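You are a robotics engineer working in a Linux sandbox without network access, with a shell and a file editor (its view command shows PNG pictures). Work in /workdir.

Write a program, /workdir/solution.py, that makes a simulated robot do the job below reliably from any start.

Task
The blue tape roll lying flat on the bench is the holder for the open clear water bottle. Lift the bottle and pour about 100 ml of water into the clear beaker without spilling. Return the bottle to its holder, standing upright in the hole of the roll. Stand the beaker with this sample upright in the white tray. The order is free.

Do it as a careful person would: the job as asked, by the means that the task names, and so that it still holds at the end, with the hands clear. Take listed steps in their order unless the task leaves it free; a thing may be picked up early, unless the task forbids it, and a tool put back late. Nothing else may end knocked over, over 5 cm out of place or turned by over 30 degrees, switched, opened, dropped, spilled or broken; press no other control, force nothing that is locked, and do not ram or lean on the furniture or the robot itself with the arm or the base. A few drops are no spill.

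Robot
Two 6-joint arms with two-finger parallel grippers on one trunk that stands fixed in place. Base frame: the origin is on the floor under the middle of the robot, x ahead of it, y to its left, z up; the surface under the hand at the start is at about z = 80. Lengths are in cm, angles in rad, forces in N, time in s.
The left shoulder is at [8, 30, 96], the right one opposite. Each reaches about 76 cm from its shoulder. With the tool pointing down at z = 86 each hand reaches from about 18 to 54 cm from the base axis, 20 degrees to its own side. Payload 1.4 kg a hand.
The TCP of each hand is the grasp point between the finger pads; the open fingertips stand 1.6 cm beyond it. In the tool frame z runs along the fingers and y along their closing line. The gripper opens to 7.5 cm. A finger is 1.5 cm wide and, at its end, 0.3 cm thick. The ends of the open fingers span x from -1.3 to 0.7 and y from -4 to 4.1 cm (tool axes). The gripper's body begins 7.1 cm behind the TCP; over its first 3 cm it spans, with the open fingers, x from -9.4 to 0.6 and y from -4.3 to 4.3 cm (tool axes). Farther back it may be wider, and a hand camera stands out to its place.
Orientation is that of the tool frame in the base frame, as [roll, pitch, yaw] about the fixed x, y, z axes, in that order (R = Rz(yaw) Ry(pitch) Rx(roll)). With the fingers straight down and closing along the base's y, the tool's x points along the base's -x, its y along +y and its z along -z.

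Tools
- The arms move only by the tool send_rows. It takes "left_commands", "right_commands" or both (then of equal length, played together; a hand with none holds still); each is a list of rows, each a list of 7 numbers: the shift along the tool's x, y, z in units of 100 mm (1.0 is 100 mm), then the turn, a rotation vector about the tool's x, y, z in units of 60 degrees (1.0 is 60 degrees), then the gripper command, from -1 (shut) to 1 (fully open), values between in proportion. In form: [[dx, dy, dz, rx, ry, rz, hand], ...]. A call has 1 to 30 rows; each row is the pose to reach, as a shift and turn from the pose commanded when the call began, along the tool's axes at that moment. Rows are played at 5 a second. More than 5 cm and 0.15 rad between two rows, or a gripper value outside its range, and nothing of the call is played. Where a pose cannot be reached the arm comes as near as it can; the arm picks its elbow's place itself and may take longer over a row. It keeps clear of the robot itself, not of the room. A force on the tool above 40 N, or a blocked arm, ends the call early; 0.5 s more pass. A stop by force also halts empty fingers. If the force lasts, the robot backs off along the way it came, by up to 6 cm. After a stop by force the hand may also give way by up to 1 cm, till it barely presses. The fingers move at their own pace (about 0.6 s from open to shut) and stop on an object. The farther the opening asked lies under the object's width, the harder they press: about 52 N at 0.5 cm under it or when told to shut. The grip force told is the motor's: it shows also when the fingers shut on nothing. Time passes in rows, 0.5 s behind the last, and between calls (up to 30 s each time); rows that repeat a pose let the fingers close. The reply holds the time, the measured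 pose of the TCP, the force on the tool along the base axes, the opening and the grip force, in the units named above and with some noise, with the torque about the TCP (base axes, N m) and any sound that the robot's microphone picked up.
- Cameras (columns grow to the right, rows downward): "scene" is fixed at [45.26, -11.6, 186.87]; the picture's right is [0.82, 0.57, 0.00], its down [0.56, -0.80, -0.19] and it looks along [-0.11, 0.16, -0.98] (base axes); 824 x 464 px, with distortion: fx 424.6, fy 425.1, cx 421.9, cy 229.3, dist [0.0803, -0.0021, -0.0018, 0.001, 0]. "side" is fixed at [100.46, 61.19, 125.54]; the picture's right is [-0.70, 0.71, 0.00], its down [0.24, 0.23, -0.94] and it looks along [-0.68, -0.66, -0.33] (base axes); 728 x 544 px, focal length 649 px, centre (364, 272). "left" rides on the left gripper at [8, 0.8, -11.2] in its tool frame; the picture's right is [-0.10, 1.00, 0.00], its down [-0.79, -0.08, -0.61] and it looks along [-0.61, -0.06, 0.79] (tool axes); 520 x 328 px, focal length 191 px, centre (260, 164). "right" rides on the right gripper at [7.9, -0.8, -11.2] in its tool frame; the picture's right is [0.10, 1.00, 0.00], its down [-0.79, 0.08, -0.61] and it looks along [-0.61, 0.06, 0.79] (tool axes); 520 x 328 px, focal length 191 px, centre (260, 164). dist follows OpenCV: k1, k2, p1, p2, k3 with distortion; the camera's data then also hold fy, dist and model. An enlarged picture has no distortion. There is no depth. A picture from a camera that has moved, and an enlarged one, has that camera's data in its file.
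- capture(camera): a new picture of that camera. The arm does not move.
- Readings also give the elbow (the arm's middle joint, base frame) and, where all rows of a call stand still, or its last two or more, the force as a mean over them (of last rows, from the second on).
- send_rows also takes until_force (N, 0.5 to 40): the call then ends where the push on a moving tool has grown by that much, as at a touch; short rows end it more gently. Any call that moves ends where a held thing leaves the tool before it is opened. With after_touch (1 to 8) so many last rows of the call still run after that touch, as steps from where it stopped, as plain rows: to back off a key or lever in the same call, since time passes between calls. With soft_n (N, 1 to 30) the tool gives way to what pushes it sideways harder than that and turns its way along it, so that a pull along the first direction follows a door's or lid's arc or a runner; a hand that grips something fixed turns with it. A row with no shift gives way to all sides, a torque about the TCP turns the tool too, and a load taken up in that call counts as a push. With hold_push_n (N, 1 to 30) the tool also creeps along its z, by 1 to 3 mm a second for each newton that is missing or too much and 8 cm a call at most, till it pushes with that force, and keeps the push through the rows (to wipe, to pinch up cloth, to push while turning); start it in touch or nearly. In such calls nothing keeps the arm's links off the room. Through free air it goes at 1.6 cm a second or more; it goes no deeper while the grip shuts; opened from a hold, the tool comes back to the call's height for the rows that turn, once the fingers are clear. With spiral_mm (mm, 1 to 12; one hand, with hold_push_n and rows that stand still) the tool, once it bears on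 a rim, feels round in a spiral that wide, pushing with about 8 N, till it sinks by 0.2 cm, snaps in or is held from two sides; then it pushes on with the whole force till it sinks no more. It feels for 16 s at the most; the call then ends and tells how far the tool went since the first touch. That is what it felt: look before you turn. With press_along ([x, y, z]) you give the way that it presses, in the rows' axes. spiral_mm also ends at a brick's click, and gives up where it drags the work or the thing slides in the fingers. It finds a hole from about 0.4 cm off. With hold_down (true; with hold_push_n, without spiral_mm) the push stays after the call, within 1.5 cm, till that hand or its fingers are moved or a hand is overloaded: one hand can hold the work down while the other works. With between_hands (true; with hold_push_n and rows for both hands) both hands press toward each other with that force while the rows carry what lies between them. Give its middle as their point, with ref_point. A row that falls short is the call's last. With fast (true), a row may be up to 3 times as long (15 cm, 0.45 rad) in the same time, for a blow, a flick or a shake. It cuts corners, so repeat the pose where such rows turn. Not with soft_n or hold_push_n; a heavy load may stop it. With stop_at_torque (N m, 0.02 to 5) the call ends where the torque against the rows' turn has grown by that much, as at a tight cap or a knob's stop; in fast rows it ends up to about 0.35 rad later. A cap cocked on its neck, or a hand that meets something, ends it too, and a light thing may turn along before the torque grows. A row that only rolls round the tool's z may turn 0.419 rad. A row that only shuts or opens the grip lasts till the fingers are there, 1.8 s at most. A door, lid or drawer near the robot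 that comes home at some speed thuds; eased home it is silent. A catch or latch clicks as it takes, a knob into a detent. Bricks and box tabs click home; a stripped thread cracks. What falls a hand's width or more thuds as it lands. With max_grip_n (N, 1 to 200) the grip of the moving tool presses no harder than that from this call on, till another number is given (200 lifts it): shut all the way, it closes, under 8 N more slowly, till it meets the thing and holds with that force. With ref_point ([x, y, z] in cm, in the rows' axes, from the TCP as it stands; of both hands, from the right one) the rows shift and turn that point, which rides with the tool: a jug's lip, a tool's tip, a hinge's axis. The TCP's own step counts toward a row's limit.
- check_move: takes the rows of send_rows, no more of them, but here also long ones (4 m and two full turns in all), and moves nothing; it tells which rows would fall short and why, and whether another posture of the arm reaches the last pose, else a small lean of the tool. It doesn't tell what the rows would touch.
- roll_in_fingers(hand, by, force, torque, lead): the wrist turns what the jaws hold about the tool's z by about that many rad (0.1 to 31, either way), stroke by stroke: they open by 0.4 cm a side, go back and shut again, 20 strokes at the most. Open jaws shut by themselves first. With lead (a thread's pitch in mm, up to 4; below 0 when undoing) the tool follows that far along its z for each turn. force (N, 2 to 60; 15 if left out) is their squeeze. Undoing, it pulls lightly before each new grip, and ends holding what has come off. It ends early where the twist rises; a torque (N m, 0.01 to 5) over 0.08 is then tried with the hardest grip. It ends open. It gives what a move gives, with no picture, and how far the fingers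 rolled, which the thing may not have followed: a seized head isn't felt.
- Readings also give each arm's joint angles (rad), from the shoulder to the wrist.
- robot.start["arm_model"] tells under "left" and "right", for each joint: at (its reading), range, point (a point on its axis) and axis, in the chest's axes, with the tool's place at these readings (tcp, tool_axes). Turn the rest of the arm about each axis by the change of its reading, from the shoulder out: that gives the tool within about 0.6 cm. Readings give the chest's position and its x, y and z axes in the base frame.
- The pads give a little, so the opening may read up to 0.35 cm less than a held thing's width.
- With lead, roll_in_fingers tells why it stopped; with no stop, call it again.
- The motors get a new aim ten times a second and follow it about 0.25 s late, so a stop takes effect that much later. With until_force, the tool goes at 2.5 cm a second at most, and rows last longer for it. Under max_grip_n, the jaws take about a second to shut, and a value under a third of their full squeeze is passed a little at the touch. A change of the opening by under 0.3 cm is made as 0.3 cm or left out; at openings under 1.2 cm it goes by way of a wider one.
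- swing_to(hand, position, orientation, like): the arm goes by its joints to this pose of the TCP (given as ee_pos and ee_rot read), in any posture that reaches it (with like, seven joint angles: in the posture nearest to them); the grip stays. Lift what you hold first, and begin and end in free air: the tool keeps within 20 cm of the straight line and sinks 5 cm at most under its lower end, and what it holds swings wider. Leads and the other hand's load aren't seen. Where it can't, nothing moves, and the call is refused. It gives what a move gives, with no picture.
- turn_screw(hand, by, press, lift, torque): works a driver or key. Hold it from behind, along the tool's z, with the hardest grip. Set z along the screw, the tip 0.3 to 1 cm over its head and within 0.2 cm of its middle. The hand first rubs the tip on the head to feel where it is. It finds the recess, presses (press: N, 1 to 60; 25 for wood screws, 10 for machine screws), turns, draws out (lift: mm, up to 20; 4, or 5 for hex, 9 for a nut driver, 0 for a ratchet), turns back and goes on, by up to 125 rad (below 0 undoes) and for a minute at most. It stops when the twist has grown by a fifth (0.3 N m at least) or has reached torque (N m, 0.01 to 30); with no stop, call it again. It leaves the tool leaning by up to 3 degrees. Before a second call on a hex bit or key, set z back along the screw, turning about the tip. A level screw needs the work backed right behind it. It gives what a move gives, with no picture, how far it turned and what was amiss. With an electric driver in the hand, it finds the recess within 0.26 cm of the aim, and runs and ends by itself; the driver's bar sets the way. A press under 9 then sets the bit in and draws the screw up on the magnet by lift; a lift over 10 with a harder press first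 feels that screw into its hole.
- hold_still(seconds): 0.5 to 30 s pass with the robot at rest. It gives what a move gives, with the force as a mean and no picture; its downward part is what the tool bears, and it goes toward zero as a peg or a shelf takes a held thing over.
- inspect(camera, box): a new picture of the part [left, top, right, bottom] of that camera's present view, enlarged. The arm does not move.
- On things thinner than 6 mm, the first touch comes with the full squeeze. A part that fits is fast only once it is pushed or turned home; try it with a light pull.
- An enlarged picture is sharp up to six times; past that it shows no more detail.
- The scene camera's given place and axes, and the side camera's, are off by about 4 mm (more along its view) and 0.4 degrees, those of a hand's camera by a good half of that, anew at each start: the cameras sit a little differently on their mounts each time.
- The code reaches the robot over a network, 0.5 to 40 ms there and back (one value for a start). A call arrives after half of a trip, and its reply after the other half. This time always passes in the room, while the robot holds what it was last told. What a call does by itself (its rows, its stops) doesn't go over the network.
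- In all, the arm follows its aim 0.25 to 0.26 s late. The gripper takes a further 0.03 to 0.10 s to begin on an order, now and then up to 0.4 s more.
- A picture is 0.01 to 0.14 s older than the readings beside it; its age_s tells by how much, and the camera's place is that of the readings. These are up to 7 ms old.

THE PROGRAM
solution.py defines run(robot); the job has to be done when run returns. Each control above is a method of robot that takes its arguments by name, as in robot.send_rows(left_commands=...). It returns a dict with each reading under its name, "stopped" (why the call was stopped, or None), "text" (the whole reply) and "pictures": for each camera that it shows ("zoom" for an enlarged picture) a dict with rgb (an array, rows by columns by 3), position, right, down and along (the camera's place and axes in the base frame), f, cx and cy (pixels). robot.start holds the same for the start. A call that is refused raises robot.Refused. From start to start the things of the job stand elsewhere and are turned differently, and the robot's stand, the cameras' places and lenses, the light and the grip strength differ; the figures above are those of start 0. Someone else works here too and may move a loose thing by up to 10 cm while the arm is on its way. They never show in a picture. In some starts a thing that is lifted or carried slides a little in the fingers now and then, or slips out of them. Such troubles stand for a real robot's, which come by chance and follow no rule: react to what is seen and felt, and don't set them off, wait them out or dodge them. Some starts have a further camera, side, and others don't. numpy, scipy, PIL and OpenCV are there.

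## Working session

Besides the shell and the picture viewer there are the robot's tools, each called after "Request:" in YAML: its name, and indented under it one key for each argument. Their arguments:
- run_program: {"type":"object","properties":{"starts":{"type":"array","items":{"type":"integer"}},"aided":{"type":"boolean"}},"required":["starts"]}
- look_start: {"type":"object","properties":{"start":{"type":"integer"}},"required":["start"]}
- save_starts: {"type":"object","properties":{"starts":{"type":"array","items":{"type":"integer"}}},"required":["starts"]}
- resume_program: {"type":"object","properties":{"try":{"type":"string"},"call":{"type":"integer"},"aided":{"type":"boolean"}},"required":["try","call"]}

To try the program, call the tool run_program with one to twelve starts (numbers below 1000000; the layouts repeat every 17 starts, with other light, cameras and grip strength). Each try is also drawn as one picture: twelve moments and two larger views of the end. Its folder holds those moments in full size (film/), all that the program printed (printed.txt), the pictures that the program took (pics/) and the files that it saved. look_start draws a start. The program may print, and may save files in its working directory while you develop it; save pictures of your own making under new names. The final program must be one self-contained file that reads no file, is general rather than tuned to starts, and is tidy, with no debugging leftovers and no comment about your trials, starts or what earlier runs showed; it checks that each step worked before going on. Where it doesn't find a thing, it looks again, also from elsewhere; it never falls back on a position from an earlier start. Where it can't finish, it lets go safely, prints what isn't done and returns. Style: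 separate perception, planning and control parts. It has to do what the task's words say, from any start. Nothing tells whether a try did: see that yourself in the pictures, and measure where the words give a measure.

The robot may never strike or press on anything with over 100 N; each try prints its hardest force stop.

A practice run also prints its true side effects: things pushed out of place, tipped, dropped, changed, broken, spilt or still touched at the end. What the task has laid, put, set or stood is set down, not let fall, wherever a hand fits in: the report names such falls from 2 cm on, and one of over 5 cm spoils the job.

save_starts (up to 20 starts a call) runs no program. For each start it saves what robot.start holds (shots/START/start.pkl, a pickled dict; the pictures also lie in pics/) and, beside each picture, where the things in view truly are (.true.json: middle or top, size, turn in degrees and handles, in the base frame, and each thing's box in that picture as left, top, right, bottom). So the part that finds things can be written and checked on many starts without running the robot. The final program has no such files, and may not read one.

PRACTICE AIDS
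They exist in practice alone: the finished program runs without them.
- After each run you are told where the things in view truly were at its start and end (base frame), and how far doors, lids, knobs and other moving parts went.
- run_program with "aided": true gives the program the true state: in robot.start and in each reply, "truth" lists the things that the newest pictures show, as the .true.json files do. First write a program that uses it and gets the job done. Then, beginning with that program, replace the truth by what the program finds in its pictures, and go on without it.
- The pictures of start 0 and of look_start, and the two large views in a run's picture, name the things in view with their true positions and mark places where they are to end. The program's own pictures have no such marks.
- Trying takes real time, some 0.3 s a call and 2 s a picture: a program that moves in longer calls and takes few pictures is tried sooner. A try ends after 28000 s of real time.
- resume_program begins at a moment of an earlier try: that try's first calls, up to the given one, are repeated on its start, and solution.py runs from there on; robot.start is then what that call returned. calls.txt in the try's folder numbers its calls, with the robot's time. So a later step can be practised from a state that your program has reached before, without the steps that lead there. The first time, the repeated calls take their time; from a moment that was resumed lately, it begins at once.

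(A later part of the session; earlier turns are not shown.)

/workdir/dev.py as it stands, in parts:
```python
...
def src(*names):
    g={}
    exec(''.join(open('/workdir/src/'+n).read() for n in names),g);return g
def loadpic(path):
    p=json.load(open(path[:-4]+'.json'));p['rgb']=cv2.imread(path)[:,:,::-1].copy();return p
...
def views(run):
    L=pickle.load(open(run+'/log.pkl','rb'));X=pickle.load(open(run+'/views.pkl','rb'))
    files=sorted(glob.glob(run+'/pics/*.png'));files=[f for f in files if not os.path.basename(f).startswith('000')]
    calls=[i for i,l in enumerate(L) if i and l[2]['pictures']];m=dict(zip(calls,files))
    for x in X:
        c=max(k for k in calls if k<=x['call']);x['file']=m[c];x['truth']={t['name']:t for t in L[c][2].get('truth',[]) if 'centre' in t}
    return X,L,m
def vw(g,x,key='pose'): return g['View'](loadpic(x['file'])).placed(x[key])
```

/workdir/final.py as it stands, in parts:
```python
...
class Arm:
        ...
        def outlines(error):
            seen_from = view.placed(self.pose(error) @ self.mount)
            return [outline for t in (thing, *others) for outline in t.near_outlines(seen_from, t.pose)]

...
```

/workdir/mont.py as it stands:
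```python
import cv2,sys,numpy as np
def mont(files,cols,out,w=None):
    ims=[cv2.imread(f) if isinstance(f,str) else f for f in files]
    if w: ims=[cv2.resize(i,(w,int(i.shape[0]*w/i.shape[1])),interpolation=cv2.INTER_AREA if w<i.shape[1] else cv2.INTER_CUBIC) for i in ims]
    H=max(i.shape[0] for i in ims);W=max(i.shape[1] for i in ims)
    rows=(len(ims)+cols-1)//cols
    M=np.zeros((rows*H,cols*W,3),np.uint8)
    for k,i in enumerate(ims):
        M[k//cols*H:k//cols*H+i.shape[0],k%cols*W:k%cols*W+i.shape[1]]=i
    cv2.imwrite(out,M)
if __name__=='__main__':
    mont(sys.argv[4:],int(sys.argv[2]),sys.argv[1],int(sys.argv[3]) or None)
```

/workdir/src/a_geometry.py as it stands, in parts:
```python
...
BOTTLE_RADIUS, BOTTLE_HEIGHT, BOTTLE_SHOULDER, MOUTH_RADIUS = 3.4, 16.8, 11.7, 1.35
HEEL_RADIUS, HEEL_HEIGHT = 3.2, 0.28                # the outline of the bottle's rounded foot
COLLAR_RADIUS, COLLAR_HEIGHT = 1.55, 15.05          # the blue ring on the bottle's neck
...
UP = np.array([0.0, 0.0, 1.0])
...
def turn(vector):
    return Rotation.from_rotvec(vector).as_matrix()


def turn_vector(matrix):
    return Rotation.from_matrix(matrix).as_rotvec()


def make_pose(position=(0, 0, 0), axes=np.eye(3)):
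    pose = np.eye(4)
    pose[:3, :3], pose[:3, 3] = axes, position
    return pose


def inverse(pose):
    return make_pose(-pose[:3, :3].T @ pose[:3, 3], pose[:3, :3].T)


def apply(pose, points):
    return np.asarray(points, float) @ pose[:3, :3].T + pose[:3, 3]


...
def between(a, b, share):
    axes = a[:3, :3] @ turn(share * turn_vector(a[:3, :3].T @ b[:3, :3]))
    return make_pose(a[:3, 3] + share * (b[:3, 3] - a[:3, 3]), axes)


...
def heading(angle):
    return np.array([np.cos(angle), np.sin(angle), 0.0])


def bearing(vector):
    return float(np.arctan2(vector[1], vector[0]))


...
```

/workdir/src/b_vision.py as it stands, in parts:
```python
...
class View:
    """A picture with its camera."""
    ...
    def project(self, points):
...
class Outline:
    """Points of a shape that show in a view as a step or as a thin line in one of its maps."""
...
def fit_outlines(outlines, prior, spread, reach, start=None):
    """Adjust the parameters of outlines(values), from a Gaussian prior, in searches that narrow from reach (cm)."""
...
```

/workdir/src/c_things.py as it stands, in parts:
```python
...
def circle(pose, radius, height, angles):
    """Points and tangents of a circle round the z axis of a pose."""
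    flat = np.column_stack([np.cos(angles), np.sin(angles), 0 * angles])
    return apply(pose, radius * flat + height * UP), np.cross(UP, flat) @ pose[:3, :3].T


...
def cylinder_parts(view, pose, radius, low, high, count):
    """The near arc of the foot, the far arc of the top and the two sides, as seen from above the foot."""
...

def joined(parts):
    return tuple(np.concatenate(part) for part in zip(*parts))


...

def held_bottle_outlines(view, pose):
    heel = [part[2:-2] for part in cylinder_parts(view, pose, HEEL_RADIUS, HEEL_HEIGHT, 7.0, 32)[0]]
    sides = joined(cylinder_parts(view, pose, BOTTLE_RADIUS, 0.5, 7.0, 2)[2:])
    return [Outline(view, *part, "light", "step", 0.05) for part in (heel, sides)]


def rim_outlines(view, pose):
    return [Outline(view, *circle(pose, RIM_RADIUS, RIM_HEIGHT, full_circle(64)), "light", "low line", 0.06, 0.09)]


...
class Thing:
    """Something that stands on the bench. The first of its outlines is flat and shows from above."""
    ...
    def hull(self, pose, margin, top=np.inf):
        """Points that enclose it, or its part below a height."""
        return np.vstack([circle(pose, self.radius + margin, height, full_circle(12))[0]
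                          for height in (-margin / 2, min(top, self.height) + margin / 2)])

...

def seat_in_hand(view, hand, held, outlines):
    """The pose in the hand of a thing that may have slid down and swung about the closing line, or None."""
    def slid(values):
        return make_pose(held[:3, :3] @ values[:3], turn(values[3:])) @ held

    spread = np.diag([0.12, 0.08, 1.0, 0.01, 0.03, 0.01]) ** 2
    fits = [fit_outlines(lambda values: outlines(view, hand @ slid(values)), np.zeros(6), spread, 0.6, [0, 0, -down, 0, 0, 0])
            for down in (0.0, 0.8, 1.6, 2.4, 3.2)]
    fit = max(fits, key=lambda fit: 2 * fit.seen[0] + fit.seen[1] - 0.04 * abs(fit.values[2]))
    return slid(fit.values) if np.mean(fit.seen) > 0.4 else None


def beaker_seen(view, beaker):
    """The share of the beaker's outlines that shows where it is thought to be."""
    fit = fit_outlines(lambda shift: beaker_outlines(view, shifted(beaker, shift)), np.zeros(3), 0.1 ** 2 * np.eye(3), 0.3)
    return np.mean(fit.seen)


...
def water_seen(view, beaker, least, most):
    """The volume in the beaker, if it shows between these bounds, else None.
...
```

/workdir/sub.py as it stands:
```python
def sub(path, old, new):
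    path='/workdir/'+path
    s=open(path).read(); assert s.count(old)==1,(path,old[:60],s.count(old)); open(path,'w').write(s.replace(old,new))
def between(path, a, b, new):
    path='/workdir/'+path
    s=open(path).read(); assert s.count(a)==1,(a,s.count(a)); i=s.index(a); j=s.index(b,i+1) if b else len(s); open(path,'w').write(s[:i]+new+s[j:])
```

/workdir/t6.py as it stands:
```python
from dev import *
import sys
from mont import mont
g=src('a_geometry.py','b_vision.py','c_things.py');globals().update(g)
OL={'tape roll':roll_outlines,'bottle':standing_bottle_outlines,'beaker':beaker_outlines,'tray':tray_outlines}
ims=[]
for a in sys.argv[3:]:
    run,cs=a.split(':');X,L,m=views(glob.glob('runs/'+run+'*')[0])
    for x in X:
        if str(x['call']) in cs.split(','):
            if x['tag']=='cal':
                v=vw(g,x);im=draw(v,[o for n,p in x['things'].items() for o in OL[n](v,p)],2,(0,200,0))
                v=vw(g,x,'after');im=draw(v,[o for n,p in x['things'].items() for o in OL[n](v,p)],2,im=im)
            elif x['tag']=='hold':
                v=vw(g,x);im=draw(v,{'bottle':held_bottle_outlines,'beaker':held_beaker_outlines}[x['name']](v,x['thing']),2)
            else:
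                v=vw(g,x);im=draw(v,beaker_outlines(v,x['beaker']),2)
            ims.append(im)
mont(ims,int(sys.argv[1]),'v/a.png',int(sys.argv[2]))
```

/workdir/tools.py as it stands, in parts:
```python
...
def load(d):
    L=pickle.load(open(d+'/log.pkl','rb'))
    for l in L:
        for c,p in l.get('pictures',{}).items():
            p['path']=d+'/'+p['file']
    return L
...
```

```bash
cd /workdir; cat > t16.py <<'EOF'
import pickle,sys
L=pickle.load(open(f'/workdir/runs/{sys.argv[1]}/log.pkl','rb'));h=sys.argv[2];nm={'right':'rinse water bottle','left':'lab beaker'}[h]
for j in range(int(sys.argv[3]),int(sys.argv[4])+1):
    n,kw,r=L[j];T={t['name']:t for t in r.get('truth',[]) if 'centre' in t};t=T.get(nm,{})
    print(j,n[:4],len(kw.get(h+'_commands',[])),r.get('time'),r.get(h+'_ee_pos'),r.get(h+'_contact_force'),'open',r.get(h+'_opening'),r.get(h+'_finger_force'),'|',t.get('centre'),t.get('tilt'),T.get('masking tape',{}).get('centre') if h=='right' else '',[k for k in r if 'sound' in k or 'heard' in k], r.get('stopped') or '')
EOF
python3 t16.py 015_start5 right 30 42; echo; python3 t16.py 015_start15 right 34 42; grep "pour t" runs/015_start15/trace.txt | cut -c1-150; python3 t16.py 015_start15 right 78 86
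```

```text
30 insp 0 None None None open None None | [58.0, -19.0, 88.4] 0 [58.5, -19.0, 81.2] [] 
31 send 7 34.4 [57.92, -18.96, 86.89] [-4.3, 0.0, 1.0] open 7.5 0.2 | [58.0, -19.0, 88.4] 0 [58.5, -19.0, 81.2] [] 
32 send 7 36.7 [57.96, -19.05, 86.91] [-5.2, -1.5, 1.1] open 6.6 35.7 | [58.0, -18.8, 88.4] 0 [58.4, -19.0, 81.2] [] 
33 send 6 38.4 [58.04, -19.18, 87.12] [-0.8, -1.3, -6.9] open 6.6 35.5 | [58.0, -18.9, 88.4] 1 [58.4, -19.0, 81.2] [] 
34 send 7 40.4 [58.78, -18.86, 92.42] [-0.3, -0.2, -5.8] open 5.89 27.4 | [57.3, -19.0, 88.7] 9 [58.1, -19.6, 81.2] [] 
35 send 1 41.1 [59.01, -18.96, 92.98] [5.3, 0.5, -1.1] open 4.68 15.9 | [57.2, -19.3, 88.5] 4 [58.0, -19.6, 81.2] [] 
36 send 1 42.0 [59.24, -18.87, 93.33] [1.4, -0.8, 1.5] open 4.12 29.7 | [57.2, -19.3, 88.5] 3 [58.0, -19.6, 81.2] [] 
37 send 1 42.7 [59.3, -18.85, 93.48] [0.0, -1.2, 1.4] open 3.84 29.8 | [57.2, -19.3, 88.5] 3 [58.0, -19.6, 81.2] [] 
38 send 1 43.4 [59.32, -18.89, 93.62] [4.8, 1.0, 5.3] open 3.63 31.5 | [57.2, -19.3, 88.5] 3 [57.9, -19.6, 81.2] [] 
39 send 1 44.1 [59.3, -18.84, 93.59] [3.2, -0.4, 4.1] open 3.63 31.2 | [57.2, -19.3, 88.5] 3 [57.9, -19.6, 81.2] [] 
40 send 1 45.3 [60.01, -19.04, 94.88] [-3.1, -1.3, 1.9] open 2.57 1.2 | [57.5, -19.3, 88.4] 1 [57.9, -19.6, 81.2] [] stopped in row 1 (right hand): the arm was blocked; the commanded pose is now the measured one
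41 send 7 47.6 [59.39, -19.01, 93.81] [-1.2, 0.3, 0.2] open 7.47 0.1 | [57.6, -19.5, 88.4] 0 [57.9, -19.6, 81.2] [] 
42 send 0 54.2 [59.39, -18.99, 93.81] [-1.8, -0.4, -0.5] open 7.47 0.1 | [57.6, -19.5, 88.4] 0 [57.9, -19.6, 81.2] [] 

34 insp 0 None None None open None None | [58.0, -19.0, 88.4] 0 [58.5, -19.0, 81.2] [] 
35 send 7 35.2 [57.4, -19.04, 89.06] [-5.6, -1.7, 2.1] open 7.5 0.0 | [58.0, -19.0, 88.4] 0 [58.5, -19.0, 81.2] [] 
36 send 7 37.6 [57.46, -18.99, 89.0] [-4.0, -1.8, 1.1] open 6.52 34.4 | [58.1, -19.3, 88.4] 0 [58.4, -19.0, 81.2] [] 
37 send 6 39.3 [57.38, -19.04, 89.42] [1.4, 1.0, -6.8] open 6.52 34.5 | [58.0, -19.4, 88.5] 0 [58.3, -19.1, 81.2] [] 
38 send 7 41.2 [57.73, -19.0, 93.21] [-0.2, -0.7, -5.7] open 6.52 34.0 | [57.8, -19.4, 91.2] 1 [57.9, -19.3, 81.2] [] 
39 send 1 41.9 [57.51, -18.91, 92.99] [1.8, -0.3, -6.6] open 6.52 34.4 | [57.6, -19.5, 90.9] 2 [57.9, -19.3, 81.2] [] 
40 insp 0 None None None open None None | [57.6, -19.5, 90.9] 2 [57.9, -19.3, 81.2] [] 
41 send 4 43.3 [57.25, -18.96, 95.55] [-0.7, -0.7, -5.8] open 6.52 33.5 | [57.3, -19.5, 93.5] 2 [57.9, -19.3, 81.2] [] 
42 send 30 50.0 [48.66, -9.45, 94.68] [-3.7, -2.7, -3.3] open 6.52 34.2 | [48.8, -10.7, 92.8] 54 [57.9, -19.3, 81.2] [] 
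[46] pour t 51.5 56 [-0.29 -0.92 -0.54] None 0.0 W 1.95 vs[-0.05 -0.18 +0.25] tilt 55.9/55
[48] pour t 53.3 62 [-0.19 -1.02 -0.54] None 0.0 W 1.95 vs[-0.09 -0.00 +0.29] tilt 61.9/61
[50] pour t 55.0 68 [-0.15 -1.05 -0.59] None 0.0 W 1.94 vs[-0.01 -0.01 +0.34] tilt 68.2/67
[52] pour t 58.1 70.2 [-0.19 -1.01 -0.59] None 0.0 W 1.94 vs[-0.04 +0.03 +0.29] tilt 70.1/69
[54] pour t 61.2 72.4 [-0.21 -0.96 -0.67] None 0.0 W 1.94 vs[+0.05 -0.22 +0.31] tilt 72.3/71
[56] pour t 64.3 74.6 [-0.28 -0.87 -0.65] None 0.0 W 1.94 vs[+0.07 -0.16 +0.36] tilt 74.6/73
[58] pour t 67.4 76.8 [-0.33 -0.83 -0.64] None 0.0 W 1.95 vs[+0.11 -0.18 +0.30] tilt 76.5/76
[60] pour t 70.5 79.0 [-0.38 -0.83 -0.67] None 0.0 W 1.95 vs[+0.04 -0.15 +0.41] tilt 78.9/78
[62] pour t 73.6 81.2 [-0.48 -0.77 -0.66] None 0.0 W 1.95 vs[+0.12 -0.16 +0.39] tilt 81.0/80
[64] pour t 76.7 83.4 [-0.62 -0.64 -0.62] None 0.0 W 1.95 vs[+0.15 -0.14 +0.32] tilt 83.5/82
[66] pour t 79.9 85.6 [-0.67 -0.64 -0.65] None 0.0 W 1.95 vs[+0.10 -0.11 +0.42] tilt 85.7/85
[68] pour t 83.0 87.8 [-0.69 -0.65 -0.69] None 0.0 W 1.95 vs[+0.08 -0.10 +0.42] tilt 87.9/87
[70] pour t 86.1 90.0 [-0.73 -0.79 -0.7 ] 35.22 35.22 W 1.6 vs[-0.01 +0.10 +0.40] tilt 90.0/89
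[72] pour t 89.2 92.2 [-0.69 -0.8  -0.69] 66.11 66.11 W 1.3 vs[-0.03 +0.15 +0.38] tilt 92.5/91
[74] pour t 92.3 93.8 [-0.7  -0.8  -0.67] 91.15 91.15 W 1.05 vs[-0.02 +0.12 +0.36] tilt 94.2/93
[76] pour t 95.2 94.2 [-0.69 -0.82 -0.66] 98.66 98.66 W 0.98 vs[-0.01 +0.17 +0.38] tilt 94.3/93
[78] pour t 101.0 94.2 [-0.48 -1.06 -0.48] 102.0 102.0 W 0.95 vs[-0.06 -0.22 +0.33] tilt 55.9/54
78 insp 0 None None None open None None | [49.7, -9.9, 92.6] 54 [57.9, -19.3, 81.2] [] 
79 send 21 105.9 [47.51, -10.95, 96.36] [1.6, 2.2, -2.2] open 6.5 33.5 | [47.6, -11.6, 94.3] 6 [57.9, -19.3, 81.2] [] 
80 insp 0 None None None open None None | [47.6, -11.6, 94.3] 6 [57.9, -19.3, 81.2] [] 
81 send 11 108.7 [57.7, -18.99, 97.63] [-5.4, 0.0, -1.0] open 6.5 33.5 | [57.9, -19.3, 95.1] 4 [57.9, -19.3, 81.2] [] 
82 insp 0 None None None open None None | [57.9, -19.3, 95.1] 4 [57.9, -19.3, 81.2] [] 
83 send 5 110.3 [57.87, -18.63, 94.61] [-0.3, 0.3, 1.7] open 6.5 33.4 | [58.1, -19.2, 92.2] 4 [57.9, -19.3, 81.2] [] 
84 send 1 111.0 [57.94, -18.9, 94.46] [-0.5, 1.1, 2.1] open 6.5 33.3 | [58.1, -19.2, 92.0] 4 [57.9, -19.3, 81.2] [] 
85 insp 0 None None None open None None | [58.1, -19.2, 92.0] 4 [57.9, -19.3, 81.2] [] 
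86 send 30 117.8 [36.61, -44.61, 101.62] [2.2, 0.2, -0.2] open 6.5 33.3 | [37.2, -44.1, 99.0] 4 [57.9, -19.3, 81.2] [] 
```

```bash
cd /workdir; for r in runs/015_start*; do echo == $r; grep -E "hold|grip .* -1|MOVED|TROUBLE|TEXT" $r/trace.txt | cut -c1-140 | head -9; done
```

```text
== runs/015_start0
[30] grip right -1 6.56 37.2
[35] hold bottle foot [ 0.03  0.27 -0.  ] [ 0.58 -0.16  0.  ] W 2.91 open 6.56 vs[-0.04 -0.27 +0.13] tilt 0.7/0
[72] hold bottle foot [-0.03  0.03 -0.24] [-0.11  0.07  0.  ] W 1.81 open 6.51 vs[-0.02 -0.48 +0.00] tilt 0.1/1
[76] hold bottle foot [ 0.02 -0.01 -0.01] [-0.11 -0.26  0.  ] W 1.81 open 6.51 vs[-0.00 -0.39 -0.17] tilt 0.4/1
[99] grip left -1 6.91 26.5
[102] hold beaker foot [-0.49  0.05  0.17] [0.08 2.27 0.01] W 1.78 open 6.91 vs[-0.34 -0.18 +0.36] tilt 1.9/0
[109] hold beaker foot [-0.15  0.06 -0.23] [ 0.08  0.59 -0.01] W 1.78 open 6.75 vs[-0.11 -0.20 +0.08] tilt 1.0/5
== runs/015_start10
[28] grip right -1 6.54 37.2
[32] hold bottle foot [-0.01 -0.12  0.05] [-0.25  0.    0.  ] W 2.68 open 6.54 vs[-0.25 -0.19 +0.17] tilt 0.2/0
[70] hold bottle foot [0.01 0.   0.02] [-0.01 -0.09 -0.  ] W 1.63 open 6.53 vs[-0.30 -0.37 +0.00] tilt 0.6/1
[75] hold bottle foot [ 0.01 -0.   -0.01] [ 0.06 -0.03  0.  ] W 1.63 open 6.53 vs[-0.21 -0.34 -0.16] tilt 0.3/0
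[99] grip left -1 6.99 25.0
[102] hold beaker foot [-0.08  0.27  0.16] [ 0.69 -0.22 -0.  ] W 2.08 open 6.99 vs[-0.12 -0.06 +0.43] tilt 0.9/0
[109] hold beaker foot [-0.02  0.04 -0.03] [-0.03  0.08 -0.  ] W 1.95 open 6.99 vs[-0.18 -0.22 +0.27] tilt 0.9/1
== runs/015_start11
[30] grip right -1 6.59 37.4
[33] hold bottle foot [ 0.04  0.08 -0.08] [ 0.21 -0.26  0.  ] W 2.58 open 6.59 vs[-0.08 -0.12 +0.07] tilt 0.6/0
[75] hold bottle foot [ 0.01 -0.01 -0.  ] [-0.09 -0.04  0.  ] W 1.34 open 6.55 vs[-0.05 -0.10 +0.03] tilt 0.0/1
[80] hold bottle foot [-0.01 -0.   -0.01] [-0.03  0.02  0.  ] W 1.34 open 6.55 vs[-0.12 -0.12 -0.18] tilt 0.1/1
[107] grip left -1 6.81 21.4
[110] hold beaker foot [-0.15  0.22  0.32] [ 0.71  0.39 -0.01] W 2.0 open 6.81 vs[+0.43 -0.14 +0.32] tilt 0.9/1
[116] hold beaker foot [-0.07  0.03  0.02] [-0.11  0.13 -0.  ] W 1.86 open 6.81 vs[+0.08 -0.19 +0.18] tilt 1.2/1
== runs/015_start13
[31] grip right -1 6.64 36.2
[35] hold bottle foot [ 0.07  0.09 -0.11] [ 0.28 -0.13 -0.  ] W 1.83 open 6.64 vs[-0.49 +0.29 -0.06] tilt 0.3/0
[73] hold bottle foot [-0.02  0.    0.01] [-0.    0.33 -0.  ] W 1.03 open 6.64 vs[-0.38 +0.20 -0.07] tilt 0.4/0
[76] hold bottle foot [-0.    0.01 -0.01] [ 0.02 -0.03  0.  ] W 1.03 open 6.64 vs[-0.37 +0.31 -0.15] tilt 0.5/0
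[101] grip left -1 7.0 24.3
[105] hold beaker foot [-0.21 -0.29  0.2 ] [-0.57  0.5   0.01] W 1.67 open 7.0 vs[-0.45 +0.17 +0.36] tilt 0.6/0
[110] hold beaker foot [-0.06  0.    0.04] [ 0.15 -0.42 -0.01] W 1.72 open 7.0 vs[-0.33 +0.23 +0.14] tilt 1.0/1
== runs/015_start14
[29] grip right -1 6.6 35.8
[33] hold bottle foot [ 0.14 -0.09 -0.09] [-0.1  -0.62  0.01] W 2.78 open 6.6 vs[-0.32 +0.96 +0.07] tilt 0.4/0
[68] hold bottle foot [ 0.04  0.01 -0.01] [ 0.   -0.29 -0.  ] W 1.63 open 6.6 vs[-0.19 +0.73 +0.02] tilt 0.2/1
[71] hold bottle foot [-0.04  0.    0.01] [0.07 0.1  0.  ] W 1.63 open 6.6 vs[-0.32 +0.98 -0.08] tilt 0.9/1
[98] grip left -1 6.86 24.2
[101] hold beaker foot [-0.29 -0.23  0.03] [-0.39  1.29 -0.01] W 1.77 open 6.86 vs[-0.34 +0.97 +0.18] tilt 0.8/0
[106] hold beaker foot [-0.09  0.03  0.01] [ 0.11  0.35 -0.  ] W 1.85 open 6.86 vs[-0.63 +1.04 +0.06] tilt 0.6/1
== runs/015_start15
[36] grip right -1 6.52 34.4
[40] hold bottle foot [-0.54 -0.22 -1.4 ] [-0.5   2.96 -0.  ] W 1.91 open 6.52 vs[-0.33 +0.12 -0.02] tilt 2.8/2
[82] hold bottle foot [ 0.07 -0.08  0.34] [-0.06 -0.52 -0.01] W 0.95 open 6.5 vs[-0.30 -0.20 +0.73] tilt 0.8/4
[85] TROUBLE the right hand does not see the tape roll where it stood
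[95] hold bottle foot [ 0.01  0.01 -0.55] [ 0.1  -0.14 -0.  ] W 0.95 open 6.5 vs[-0.32 +0.06 +0.14] tilt 0.3/3
[97] TROUBLE the right hand does not see the tape roll where it stood
[107] hold bottle foot [ 0.04  0.   -0.03] [ 0.16 -0.23 -0.  ] W 0.95 open 6.5 vs[-0.28 +0.01 +0.10] tilt 0.2/3
[111] TROUBLE the right hand does not see the tape roll where it stood
[120] hold bottle foot [-0.   0.  -0.1] [ 0.11 -0.15 -0.  ] W 0.95 open 6.5 vs[-0.26 -0.04 +1.06] tilt 0.4/4
== runs/015_start16
[29] grip right -1 6.62 36.1
[32] hold bottle foot [ 0.14 -0.18 -0.03] [-0.44 -0.81 -0.01] W 2.53 open 6.62 vs[+0.21 -0.60 -0.05] tilt 1.0/0
[68] hold bottle foot [-0.02  0.    0.02] [ 0.03  0.01 -0.  ] W 1.57 open 6.59 vs[+0.19 -0.64 -0.04] tilt 0.2/1
[71] hold bottle foot [ 0.05 -0.01 -0.03] [ 0.05 -0.25 -0.  ] W 1.57 open 6.59 vs[+0.19 -0.67 -0.18] tilt 0.8/1
[99] grip left -1 6.98 26.3
[102] hold beaker foot [ 0.05 -0.06  0.22] [-0.19 -0.46 -0.  ] W 2.12 open 6.94 vs[+0.29 -0.72 +0.47] tilt 0.4/0
[108] hold beaker foot [-0.02 -0.03 -0.02] [-0.1   0.12  0.  ] W 2.0 open 6.98 vs[+0.45 -1.12 +0.20] tilt 0.8/1
== runs/015_start4
[35] grip right -1 6.72 36.0
[38] hold bottle foot [0.07 0.27 0.08] [ 0.45 -0.65  0.01] W 2.74 open 6.72 vs[+0.45 +0.36 +0.09] tilt 1.0/0
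[77] hold bottle foot [ 0.02 -0.04 -0.16] [-0.17 -0.54  0.01] W 1.57 open 6.53 vs[+0.95 +0.23 -0.06] tilt 0.8/3
[80] hold bottle foot [-0.   -0.    0.02] [-0.12 -0.46  0.01] W 1.57 open 6.53 vs[+0.98 +0.26 -0.16] tilt 0.5/2
[113] grip left -1 7.0 24.7
[117] hold beaker foot [-0.4  -0.2  -2.92] [-0.51  2.05 -0.01] W 1.67 open 6.95 vs[+0.67 +0.21 +0.30] tilt 2.0/2
[123] hold beaker foot [-0.14 -0.02  0.05] [-0.21  0.7   0.01] W 1.71 open 6.95 vs[+0.21 +0.57 +0.34] tilt 0.4/2
== runs/015_start5
[32] grip right -1 6.6 35.7
[40] TROUBLE the right arm was stopped: stopped in row 1 (right hand): the arm was blocked; the commanded pose is now the measured one
[51] TROUBLE the tape roll is not to be seen
[60] TROUBLE the tape roll is not to be seen
[69] TROUBLE the tape roll is not to be seen
== runs/015_start6
[28] grip right -1 6.53 36.3
[32] hold bottle foot [-0.09  0.14 -0.07] [ 0.23  0.13 -0.  ] W 2.5 open 6.53 vs[-0.99 -0.29 -0.01] tilt 0.2/0
[71] hold bottle foot [-0.04 -0.    0.01] [-0.13  0.15 -0.  ] W 1.49 open 6.49 vs[-0.83 -0.43 +0.01] tilt 0.5/0
[76] hold bottle foot [ 0.04 -0.01 -0.  ] [-0.13 -0.47  0.  ] W 1.49 open 6.49 vs[-0.86 -0.52 -0.14] tilt 0.5/0
[102] grip left -1 6.94 23.4
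[106] hold beaker foot [-0.24 -0.01 -0.17] [-0.1   1.04  0.  ] W 1.72 open 6.94 vs[-0.74 -0.44 -0.00] tilt 0.9/0
[112] hold beaker foot [-0.14 -0.03  0.04] [-0.28  0.67  0.  ] W 1.75 open 6.94 vs[-1.00 -0.34 -0.12] tilt 0.4/2
== runs/015_start7
[33] grip right -1 6.59 36.6
[37] hold bottle foot [ 0.04 -0.11  0.01] [-0.27 -0.19 -0.  ] W 2.8 open 6.57 vs[-0.87 +0.11 +0.06] tilt 0.3/1
[76] hold bottle foot [ 0.5   0.01 -0.54] [ 0.09 -2.7  -0.01] W 1.81 open 6.52 vs[-0.58 -0.13 -0.14] tilt 2.9/6
[79] hold bottle foot [ 0.09  0.   -0.01] [-0.01 -0.76 -0.  ] W 1.81 open 6.52 vs[-0.64 +0.12 -0.12] tilt 1.2/2
[107] grip left -1 6.95 24.6
[110] hold beaker foot [-0.05  0.23  0.06] [ 0.26  0.17 -0.04] W 2.06 open 6.95 vs[-0.44 +0.36 +0.13] tilt 0.0/1
[116] hold beaker foot [-0.14  0.01 -0.13] [0.13 0.15 0.01] W 1.93 open 6.8 vs[-0.78 +0.39 -0.63] tilt 1.0/5
== runs/015_start9
[29] grip right -1 6.51 35.3
[33] hold bottle foot [0.02 0.36 0.02] [ 0.77 -0.16 -0.02] W 2.29 open 6.51 vs[-0.63 -0.94 +0.07] tilt 0.8/0
[71] hold bottle foot [ 0.03  0.   -0.  ] [-0.27 -0.17 -0.  ] W 1.38 open 6.51 vs[-0.52 -1.11 -0.00] tilt 0.3/1
[76] hold bottle foot [-0.   -0.01 -0.01] [-0.21  0.06 -0.  ] W 1.38 open 6.51 vs[-0.48 -1.17 -0.08] tilt 0.2/1
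[99] grip left -1 6.97 22.8
[102] hold beaker foot [-0.31  0.04 -0.07] [0.19 1.49 0.  ] W 1.96 open 6.97 vs[-0.40 -0.41 +0.15] tilt 1.6/0
[109] hold beaker foot [-0.19 -0.02  0.07] [-0.    0.53  0.  ] W 1.92 open 6.97 vs[-0.73 -0.73 +0.26] tilt 0.6/3
```

```bash
cd /workdir; python3 t6.py 3 630 015_start15:40,82,85,97 015_start4:117 015_start7:76,79,78,116
```

```text
(no output)
```

View /workdir/v/a.png

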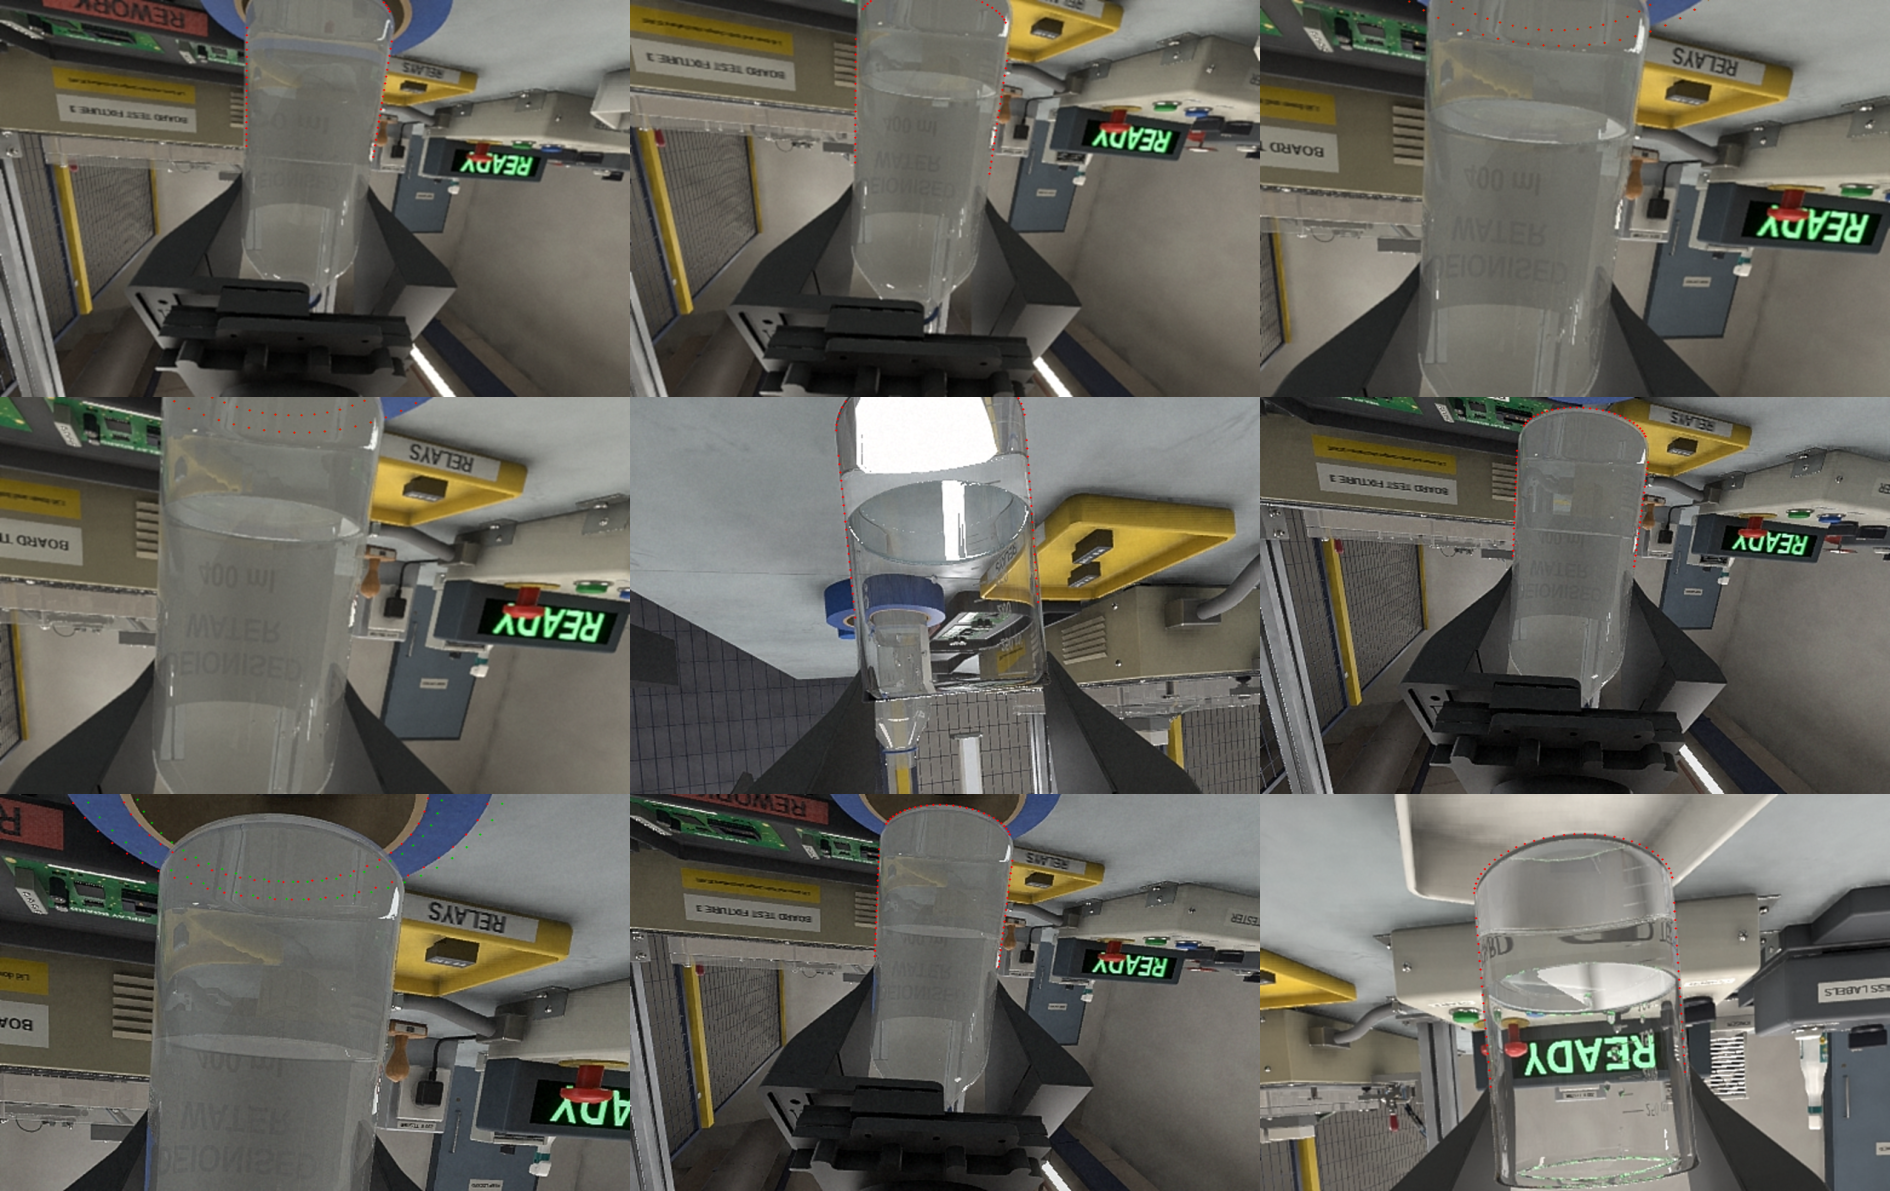

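```bash
cd /workdir; cat > t17.py <<'EOF'
from dev import *
import sys
from mont import mont
g=src('a_geometry.py','b_vision.py','c_things.py');globals().update(g)
def sil(view,pose,r,h):
    eye=apply(inverse(pose),view.eye);sl=np.gradient(r,h)
    half=np.arccos(np.clip((r+sl*(eye[2]-h))/np.hypot(*eye[:2]),-1,1));out=[]
    for s in (1,-1):
        a=bearing(eye)+s*half;out.append(apply(pose,np.column_stack([r*np.cos(a),r*np.sin(a),h])))
    return np.vstack(out)
ims=[]
H=np.arange(10,15.1,0.25);R=np.interp(H,[11.7,14.7],[3.4,1.35])
for a in sys.argv[1:]:
    run,c=a.split(':');X,L,m=views('runs/'+run)
    x=[x for x in X if x['call']==int(c) or c=='0' and x['tag']=='hold'][0];v=vw(g,x);P=x['thing'] if x['tag']=='hold' else x['things']['bottle']
    if x['tag']=='cal': v=vw(g,x,'after')
    px=v.project(sil(v,P,R,H));lo=np.maximum(px.min(0).astype(int)-25,0);hi=px.max(0).astype(int)+25
    s=4;im=cv2.resize(v.rgb[lo[1]:hi[1],lo[0]:hi[0],::-1],None,fx=s,fy=s,interpolation=cv2.INTER_CUBIC);im=cv2.convertScaleAbs(im,alpha=1.5)
    for q in px: cv2.circle(im,tuple(((q-lo+.5)*s).astype(int)),2,(0,0,255),-1)
    ims.append(cv2.resize(im[::-1,::-1],(620,460)))
mont(ims,3,'v/a.png',620)
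EOF
python3 t17.py 015_start15:40 015_start7:79 015_start0:0 015_start4:0 015_start9:0 015_start5:20
```

```text
(no output)
```

View /workdir/v/a.png

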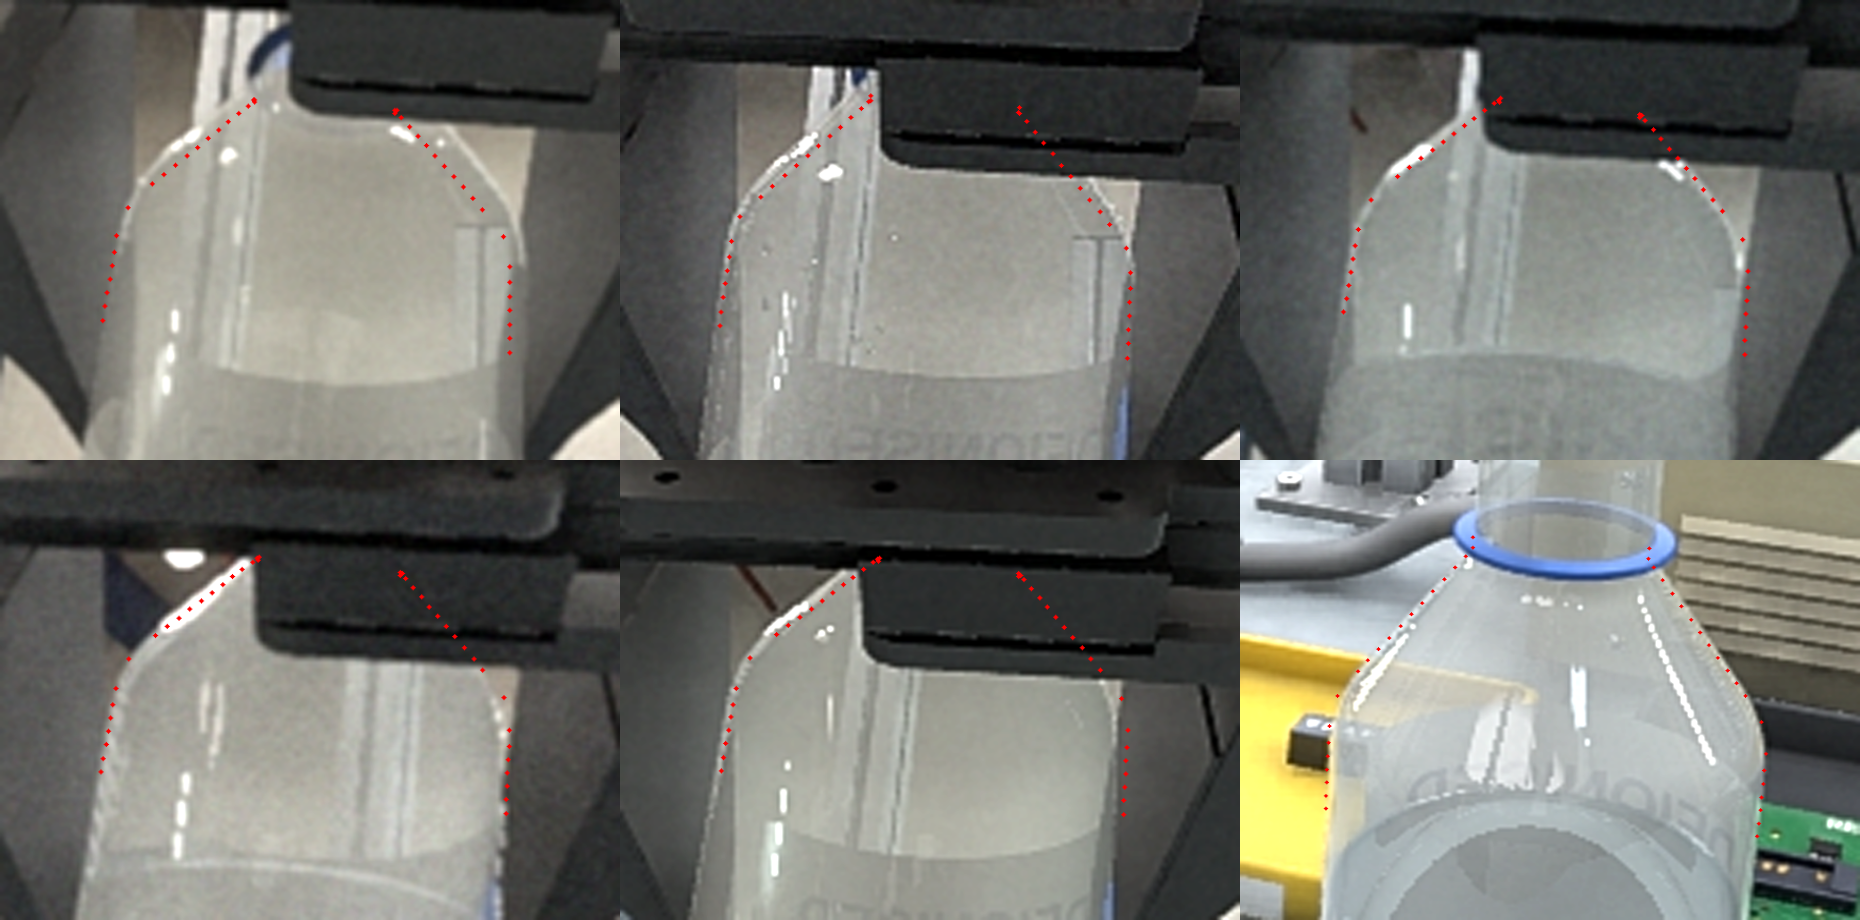

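```bash
cd /workdir; python3 - <<'EOF'
from sub import *
between('src/c_things.py','def held_bottle_outlines(','def rim_outlines(','''def held_bottle_outlines(view, pose):
    heel = [part[2:-2] for part in cylinder_parts(view, pose, HEEL_RADIUS, HEEL_HEIGHT, 7.0, 32)[0]]
    sides = joined(cylinder_parts(view, pose, BOTTLE_RADIUS, 0, BOTTLE_SHOULDER, 2)[2:])
    return [Outline(view, *part, "light", "step", 0.05) for part in (heel, sides, shoulder_sides(view, pose))]


''')
sub('src/c_things.py','def joined(parts):','''def shoulder_sides(view, pose):
    """The two sides of the bottle's conical shoulder."""
    eye = apply(inverse(pose), view.eye)
    heights = BOTTLE_SHOULDER + np.linspace(0.2, 1.9, 10)
    radii = BOTTLE_RADIUS - SHOULDER_SLOPE * (heights - BOTTLE_SHOULDER)
    half = np.arccos(np.clip((radii[0] + SHOULDER_SLOPE * (heights[0] - eye[2])) / np.hypot(*eye[:2]), -1, 1))
    lines = [apply(pose, np.outer(radii, heading(bearing(eye) + side * half)) + np.outer(heights, UP))[::side] for side in (1, -1)]
    return joined((line, np.gradient(line, axis=0)) for line in lines)


def joined(parts):''')
sub('src/a_geometry.py','HEEL_RADIUS, HEEL_HEIGHT = 3.2, 0.28 ','SHOULDER_SLOPE = 0.68                               # by how much the bottle narrows for each cm above its shoulder\nHEEL_RADIUS, HEEL_HEIGHT = 3.2, 0.28 ')
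between('src/c_things.py','def seat_in_hand(','def beaker_seen(','''def seat_in_hand(view, hand, held, outlines):
    """The pose in the hand of a thing that may have slid down and swung about the closing line, or None."""
    def slid(values):
        return make_pose(held[:3, :3] @ values[:3], turn(values[3:])) @ held

    def placed(values):
        return outlines(view, hand @ slid(values))

    def score(fit):
        return np.average(fit.seen, weights=(2, 1, 2)[:len(fit.seen)]) - 0.01 * abs(fit.values[2])

    spread = np.diag([0.15, 0.08, 1.0, 0.012, 0.04, 0.012]) ** 2
    fit = max((fit_outlines(placed, np.zeros(6), spread, 0.6, [0, 0, -down, 0, 0, 0]) for down in np.arange(0, 4, 0.75)), key=score)
    return slid(fit.values) if score(fit) > 0.3 else None


''')
EOF
cat > t15.py <<'EOF'
from dev import *
import sys,time
from mont import mont
g=src('a_geometry.py','b_vision.py','c_things.py');globals().update(g)
fo=g['fit_outlines'];F=[]
def f2(*a,**k):
    F.append(fo(*a,**k));return F[-1]
g['fit_outlines']=f2
for run in sys.argv[2:]:
    X,L,m=views(run)
    for x in X:
        if x['tag']=='hold' and x['name']==sys.argv[1]:
            v=vw(g,x);held=inverse(x['hand'])@x['before'];ol={'bottle':held_bottle_outlines,'beaker':held_beaker_outlines}[x['name']]
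            out=[];T=x['truth'].get({'bottle':'rinse water bottle','beaker':'lab beaker'}[x['name']],{})
            for up in (0,2.9):
                F.clear();h0=held@make_pose(up*UP);t=time.time();h=seat_in_hand(v,x['hand'],h0,ol)
                if h is None: out.append('None');continue
                d=inverse(held)@h;P=x['hand']@h;out.append(f"{d[:3,3]} {np.degrees(turn_vector(d[:3,:3]))[1]:+.1f}")
                if up==0:
                    b=min(F,key=lambda f:abs(f.values[2]-(inverse(held)@h@make_pose(inverse(held)[:3,3]))[2,3]+inverse(held)[2,3]))
                    sc=f"{np.array(b.seen)} tilt {np.degrees(np.arccos(P[2,2])):.1f}/{T.get('tilt')} dz {apply(P,{'bottle':8.4,'beaker':4.75}[x['name']]*UP)[2]-T.get('centre',[0,0,0])[2]:+.2f}"
            print(run[5:],x['call'],' | '.join(out),'||',sc)
EOF
python3 t15.py bottle runs/015_start{15,7,4,0,9,14}
```

```text
015_start15 40 [-0.72 -0.26 -1.28] +2.1 | [-0.52 -0.22  0.91] +1.4 || [0.43 0.86 0.5 ] tilt 1.9/2 dz +0.10
015_start15 82 [ 0.17 -0.04 -0.06] -2.8 | [ 0.07 -0.09  2.8 ] -1.3 || [0.21 0.83 0.8 ] tilt 3.2/4 dz +0.32
015_start15 95 [ 0.11  0.03 -0.43] -2.6 | [-0.04  0.01  2.42] -1.1 || [0.32 0.83 0.7 ] tilt 2.5/3 dz +0.26
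015_start15 107 [0.08 0.03 0.11] -2.4 | [-0.02 -0.01  2.97] -1.0 || [0.32 0.79 0.8 ] tilt 2.3/3 dz +0.23
015_start15 120 [ 0.07 -0.02 -0.86] -1.5 | [-0.08 -0.01  1.15] -1.0 || [0.   0.72 0.85] tilt 1.7/4 dz +0.28
015_start7 37 [ 0.06 -0.1   0.02] -0.4 | [ 0.06 -0.1   0.03] -0.6 || [0.96 0.89 0.4 ] tilt 0.3/1 dz +0.07
015_start7 76 [ 0.6   0.   -0.48] -4.6 | [ 0.56  0.   -0.43] -5.2 || [0.75 0.86 0.45] tilt 4.9/6 dz -0.10
015_start7 79 [ 0.14 -0.01  0.03] -2.1 | [ 0.14 -0.01  0.04] -2.4 || [0.96 0.94 0.6 ] tilt 2.2/2 dz -0.08
015_start4 38 [0.1  0.26 0.11] -1.4 | [0.08 0.24 0.11] -1.3 || [0.96 0.93 0.75] tilt 1.6/0 dz +0.11
015_start4 77 [ 0.17 -0.09 -0.06] -3.8 | [ 0.18 -0.09 -0.05] -4.1 || [0.79 0.84 0.3 ] tilt 4.2/3 dz +0.02
015_start4 80 [ 0.08 -0.04  0.1 ] -2.8 | [ 0.09 -0.04  0.1 ] -3.0 || [0.89 0.89 0.45] tilt 2.8/2 dz -0.10
015_start0 35 [0.07 0.26 0.05] -1.4 | [0.06 0.25 0.05] -1.3 || [1.   0.74 0.9 ] tilt 1.3/0 dz +0.17
015_start0 72 [ 0.05  0.02 -0.17] -1.8 | [ 0.05  0.01 -0.17] -1.8 || [0.79 0.76 0.9 ] tilt 1.9/1 dz +0.07
015_start0 76 [ 0.07 -0.02  0.05] -1.7 | [ 0.07 -0.02  0.05] -1.8 || [0.89 0.83 0.85] tilt 1.9/1 dz -0.11
015_start9 33 [0.07 0.33 0.05] -1.1 | [0.08 0.31 0.04] -1.0 || [0.93 0.86 0.55] tilt 1.3/0 dz +0.09
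015_start9 71 [ 0.1  -0.02  0.02] -1.2 | [ 0.08 -0.03  0.02] -1.1 || [0.86 0.86 0.55] tilt 1.2/1 dz +0.02
015_start9 76 [ 0.01 -0.03  0.02] -0.6 | [ 0.01 -0.04  0.02] -0.6 || [0.93 0.87 0.55] tilt 1.0/1 dz -0.05
015_start14 33 [ 0.17 -0.09 -0.07] -1.1 | [ 0.16 -0.08 -0.07] -1.1 || [0.96 0.89 0.8 ] tilt 0.9/0 dz +0.08
015_start14 68 [0.04 0.01 0.01] -0.6 | [0.03 0.01 0.02] -0.6 || [0.82 0.9  0.75] tilt 0.5/1 dz +0.05
015_start14 71 [-0.01 -0.    0.02] -0.3 | [-0.01  0.    0.02] -0.3 || [1.   0.89 0.8 ] tilt 1.1/1 dz -0.07
```

```bash
cd /workdir; for s in 0 4 6 7 9 10 11 13 14 15 16; do echo -n "$s: "; grep "pour t" runs/015_start$s/trace.txt | sed -E 's/.*pour t [0-9.]+ ([0-9.]+) \[.*\] (None|[0-9.]+) ([0-9.]+) W.*tilt ([0-9.]+)\/([0-9]+)/\1(\4):\2/' | tail -8 | tr '\n' ' '; echo; done; cat > t18.py <<'EOF'
from dev import *
import sys
from mont import mont
g=src('a_geometry.py','b_vision.py','c_things.py');globals().update(g)
ims=[]
for run in sys.argv[1:]:
    X,L,m=views(run);W=[x for x in X if x['tag']=='water']
    if not W: continue
    x=W[-1];c=min(k for k in m if k>x['call']);v=View(loadpic(m[c])).placed(x['pose'])
    px=v.project(Thing(0,0,0,0,3.5,7.5).hull(x['beaker'],.2));lo=np.maximum(px.min(0).astype(int),0);hi=px.max(0).astype(int)
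    im=cv2.resize(v.rgb[lo[1]:hi[1],lo[0]:hi[0],::-1],(315,420),interpolation=cv2.INTER_CUBIC)[::-1,::-1].copy()
    cv2.putText(im,run.split('_')[1]+' %.0f'%(water_seen(v,x['beaker'],0,170) or 0),(3,18),0,.6,(0,0,255),2);ims.append(im)
mont(ims,6,'v/a.png',315)
EOF
python3 t18.py runs/015_start*
```

```text
0: 76.8(76.5):None 79.0(78.9):None 81.2(81.3):None 83.4(83.5):35.22 85.6(85.5):61.93 87.4(87.3):90.31 87.8(88.0):106.17 87.8(56.3):107.84 
4: 79.0(79.0):None 81.2(81.1):None 83.4(83.3):None 85.6(86.1):37.73 87.8(88.0):67.78 89.3(89.3):86.97 89.9(89.7):100.33 89.9(56.1):102.83 
6: 81.2(81.1):None 83.4(83.5):None 85.6(85.5):None 87.8(88.2):36.06 90.0(90.3):75.29 91.2(91.3):88.64 91.7(91.9):96.16 91.7(56.0):100.33 
7: 79.0(78.9):None 81.2(81.1):None 83.4(83.2):None 85.6(85.5):None 87.8(88.0):51.08 90.0(89.9):76.12 91.1(91.0):99.5 91.1(56.4):100.33 
9: 79.0(78.9):None 81.2(81.2):None 83.4(83.8):None 85.6(86.0):None 87.8(88.0):38.56 90.0(90.3):64.44 91.7(91.8):None 91.7(56.0):91.15 
10: 79.0(79.0):None 81.2(81.3):None 83.4(83.5):None 85.6(85.9):41.07 87.8(87.7):69.45 89.2(89.1):93.65 89.5(89.4):109.51 89.5(56.3):107.84 
11: 81.2(81.0):None 83.4(83.3):None 85.6(85.8):None 87.8(88.0):36.89 90.0(90.2):65.27 91.6(91.8):88.64 92.2(92.2):100.33 92.2(56.2):102.83 
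13: 81.2(81.2):None 83.4(83.5):None 85.6(86.0):None 87.8(88.2):30.22 90.0(90.2):56.09 92.0(92.2):78.63 93.0(92.8):96.99 93.0(55.5):96.99 
14: 76.8(76.8):None 79.0(79.3):None 81.2(81.4):None 83.4(83.6):36.06 85.6(85.6):65.27 87.2(87.1):86.14 87.9(88.1):107.84 87.9(56.1):107.84 
15: 83.4(83.5):None 85.6(85.7):None 87.8(87.9):None 90.0(90.0):35.22 92.2(92.5):66.11 93.8(94.2):91.15 94.2(94.3):98.66 94.2(55.9):102.0 
16: 79.0(78.8):None 81.2(81.3):None 83.4(83.6):None 85.6(85.9):41.07 87.8(87.9):69.45 89.2(89.0):92.82 89.6(89.7):104.5 89.6(56.0):103.67 
```

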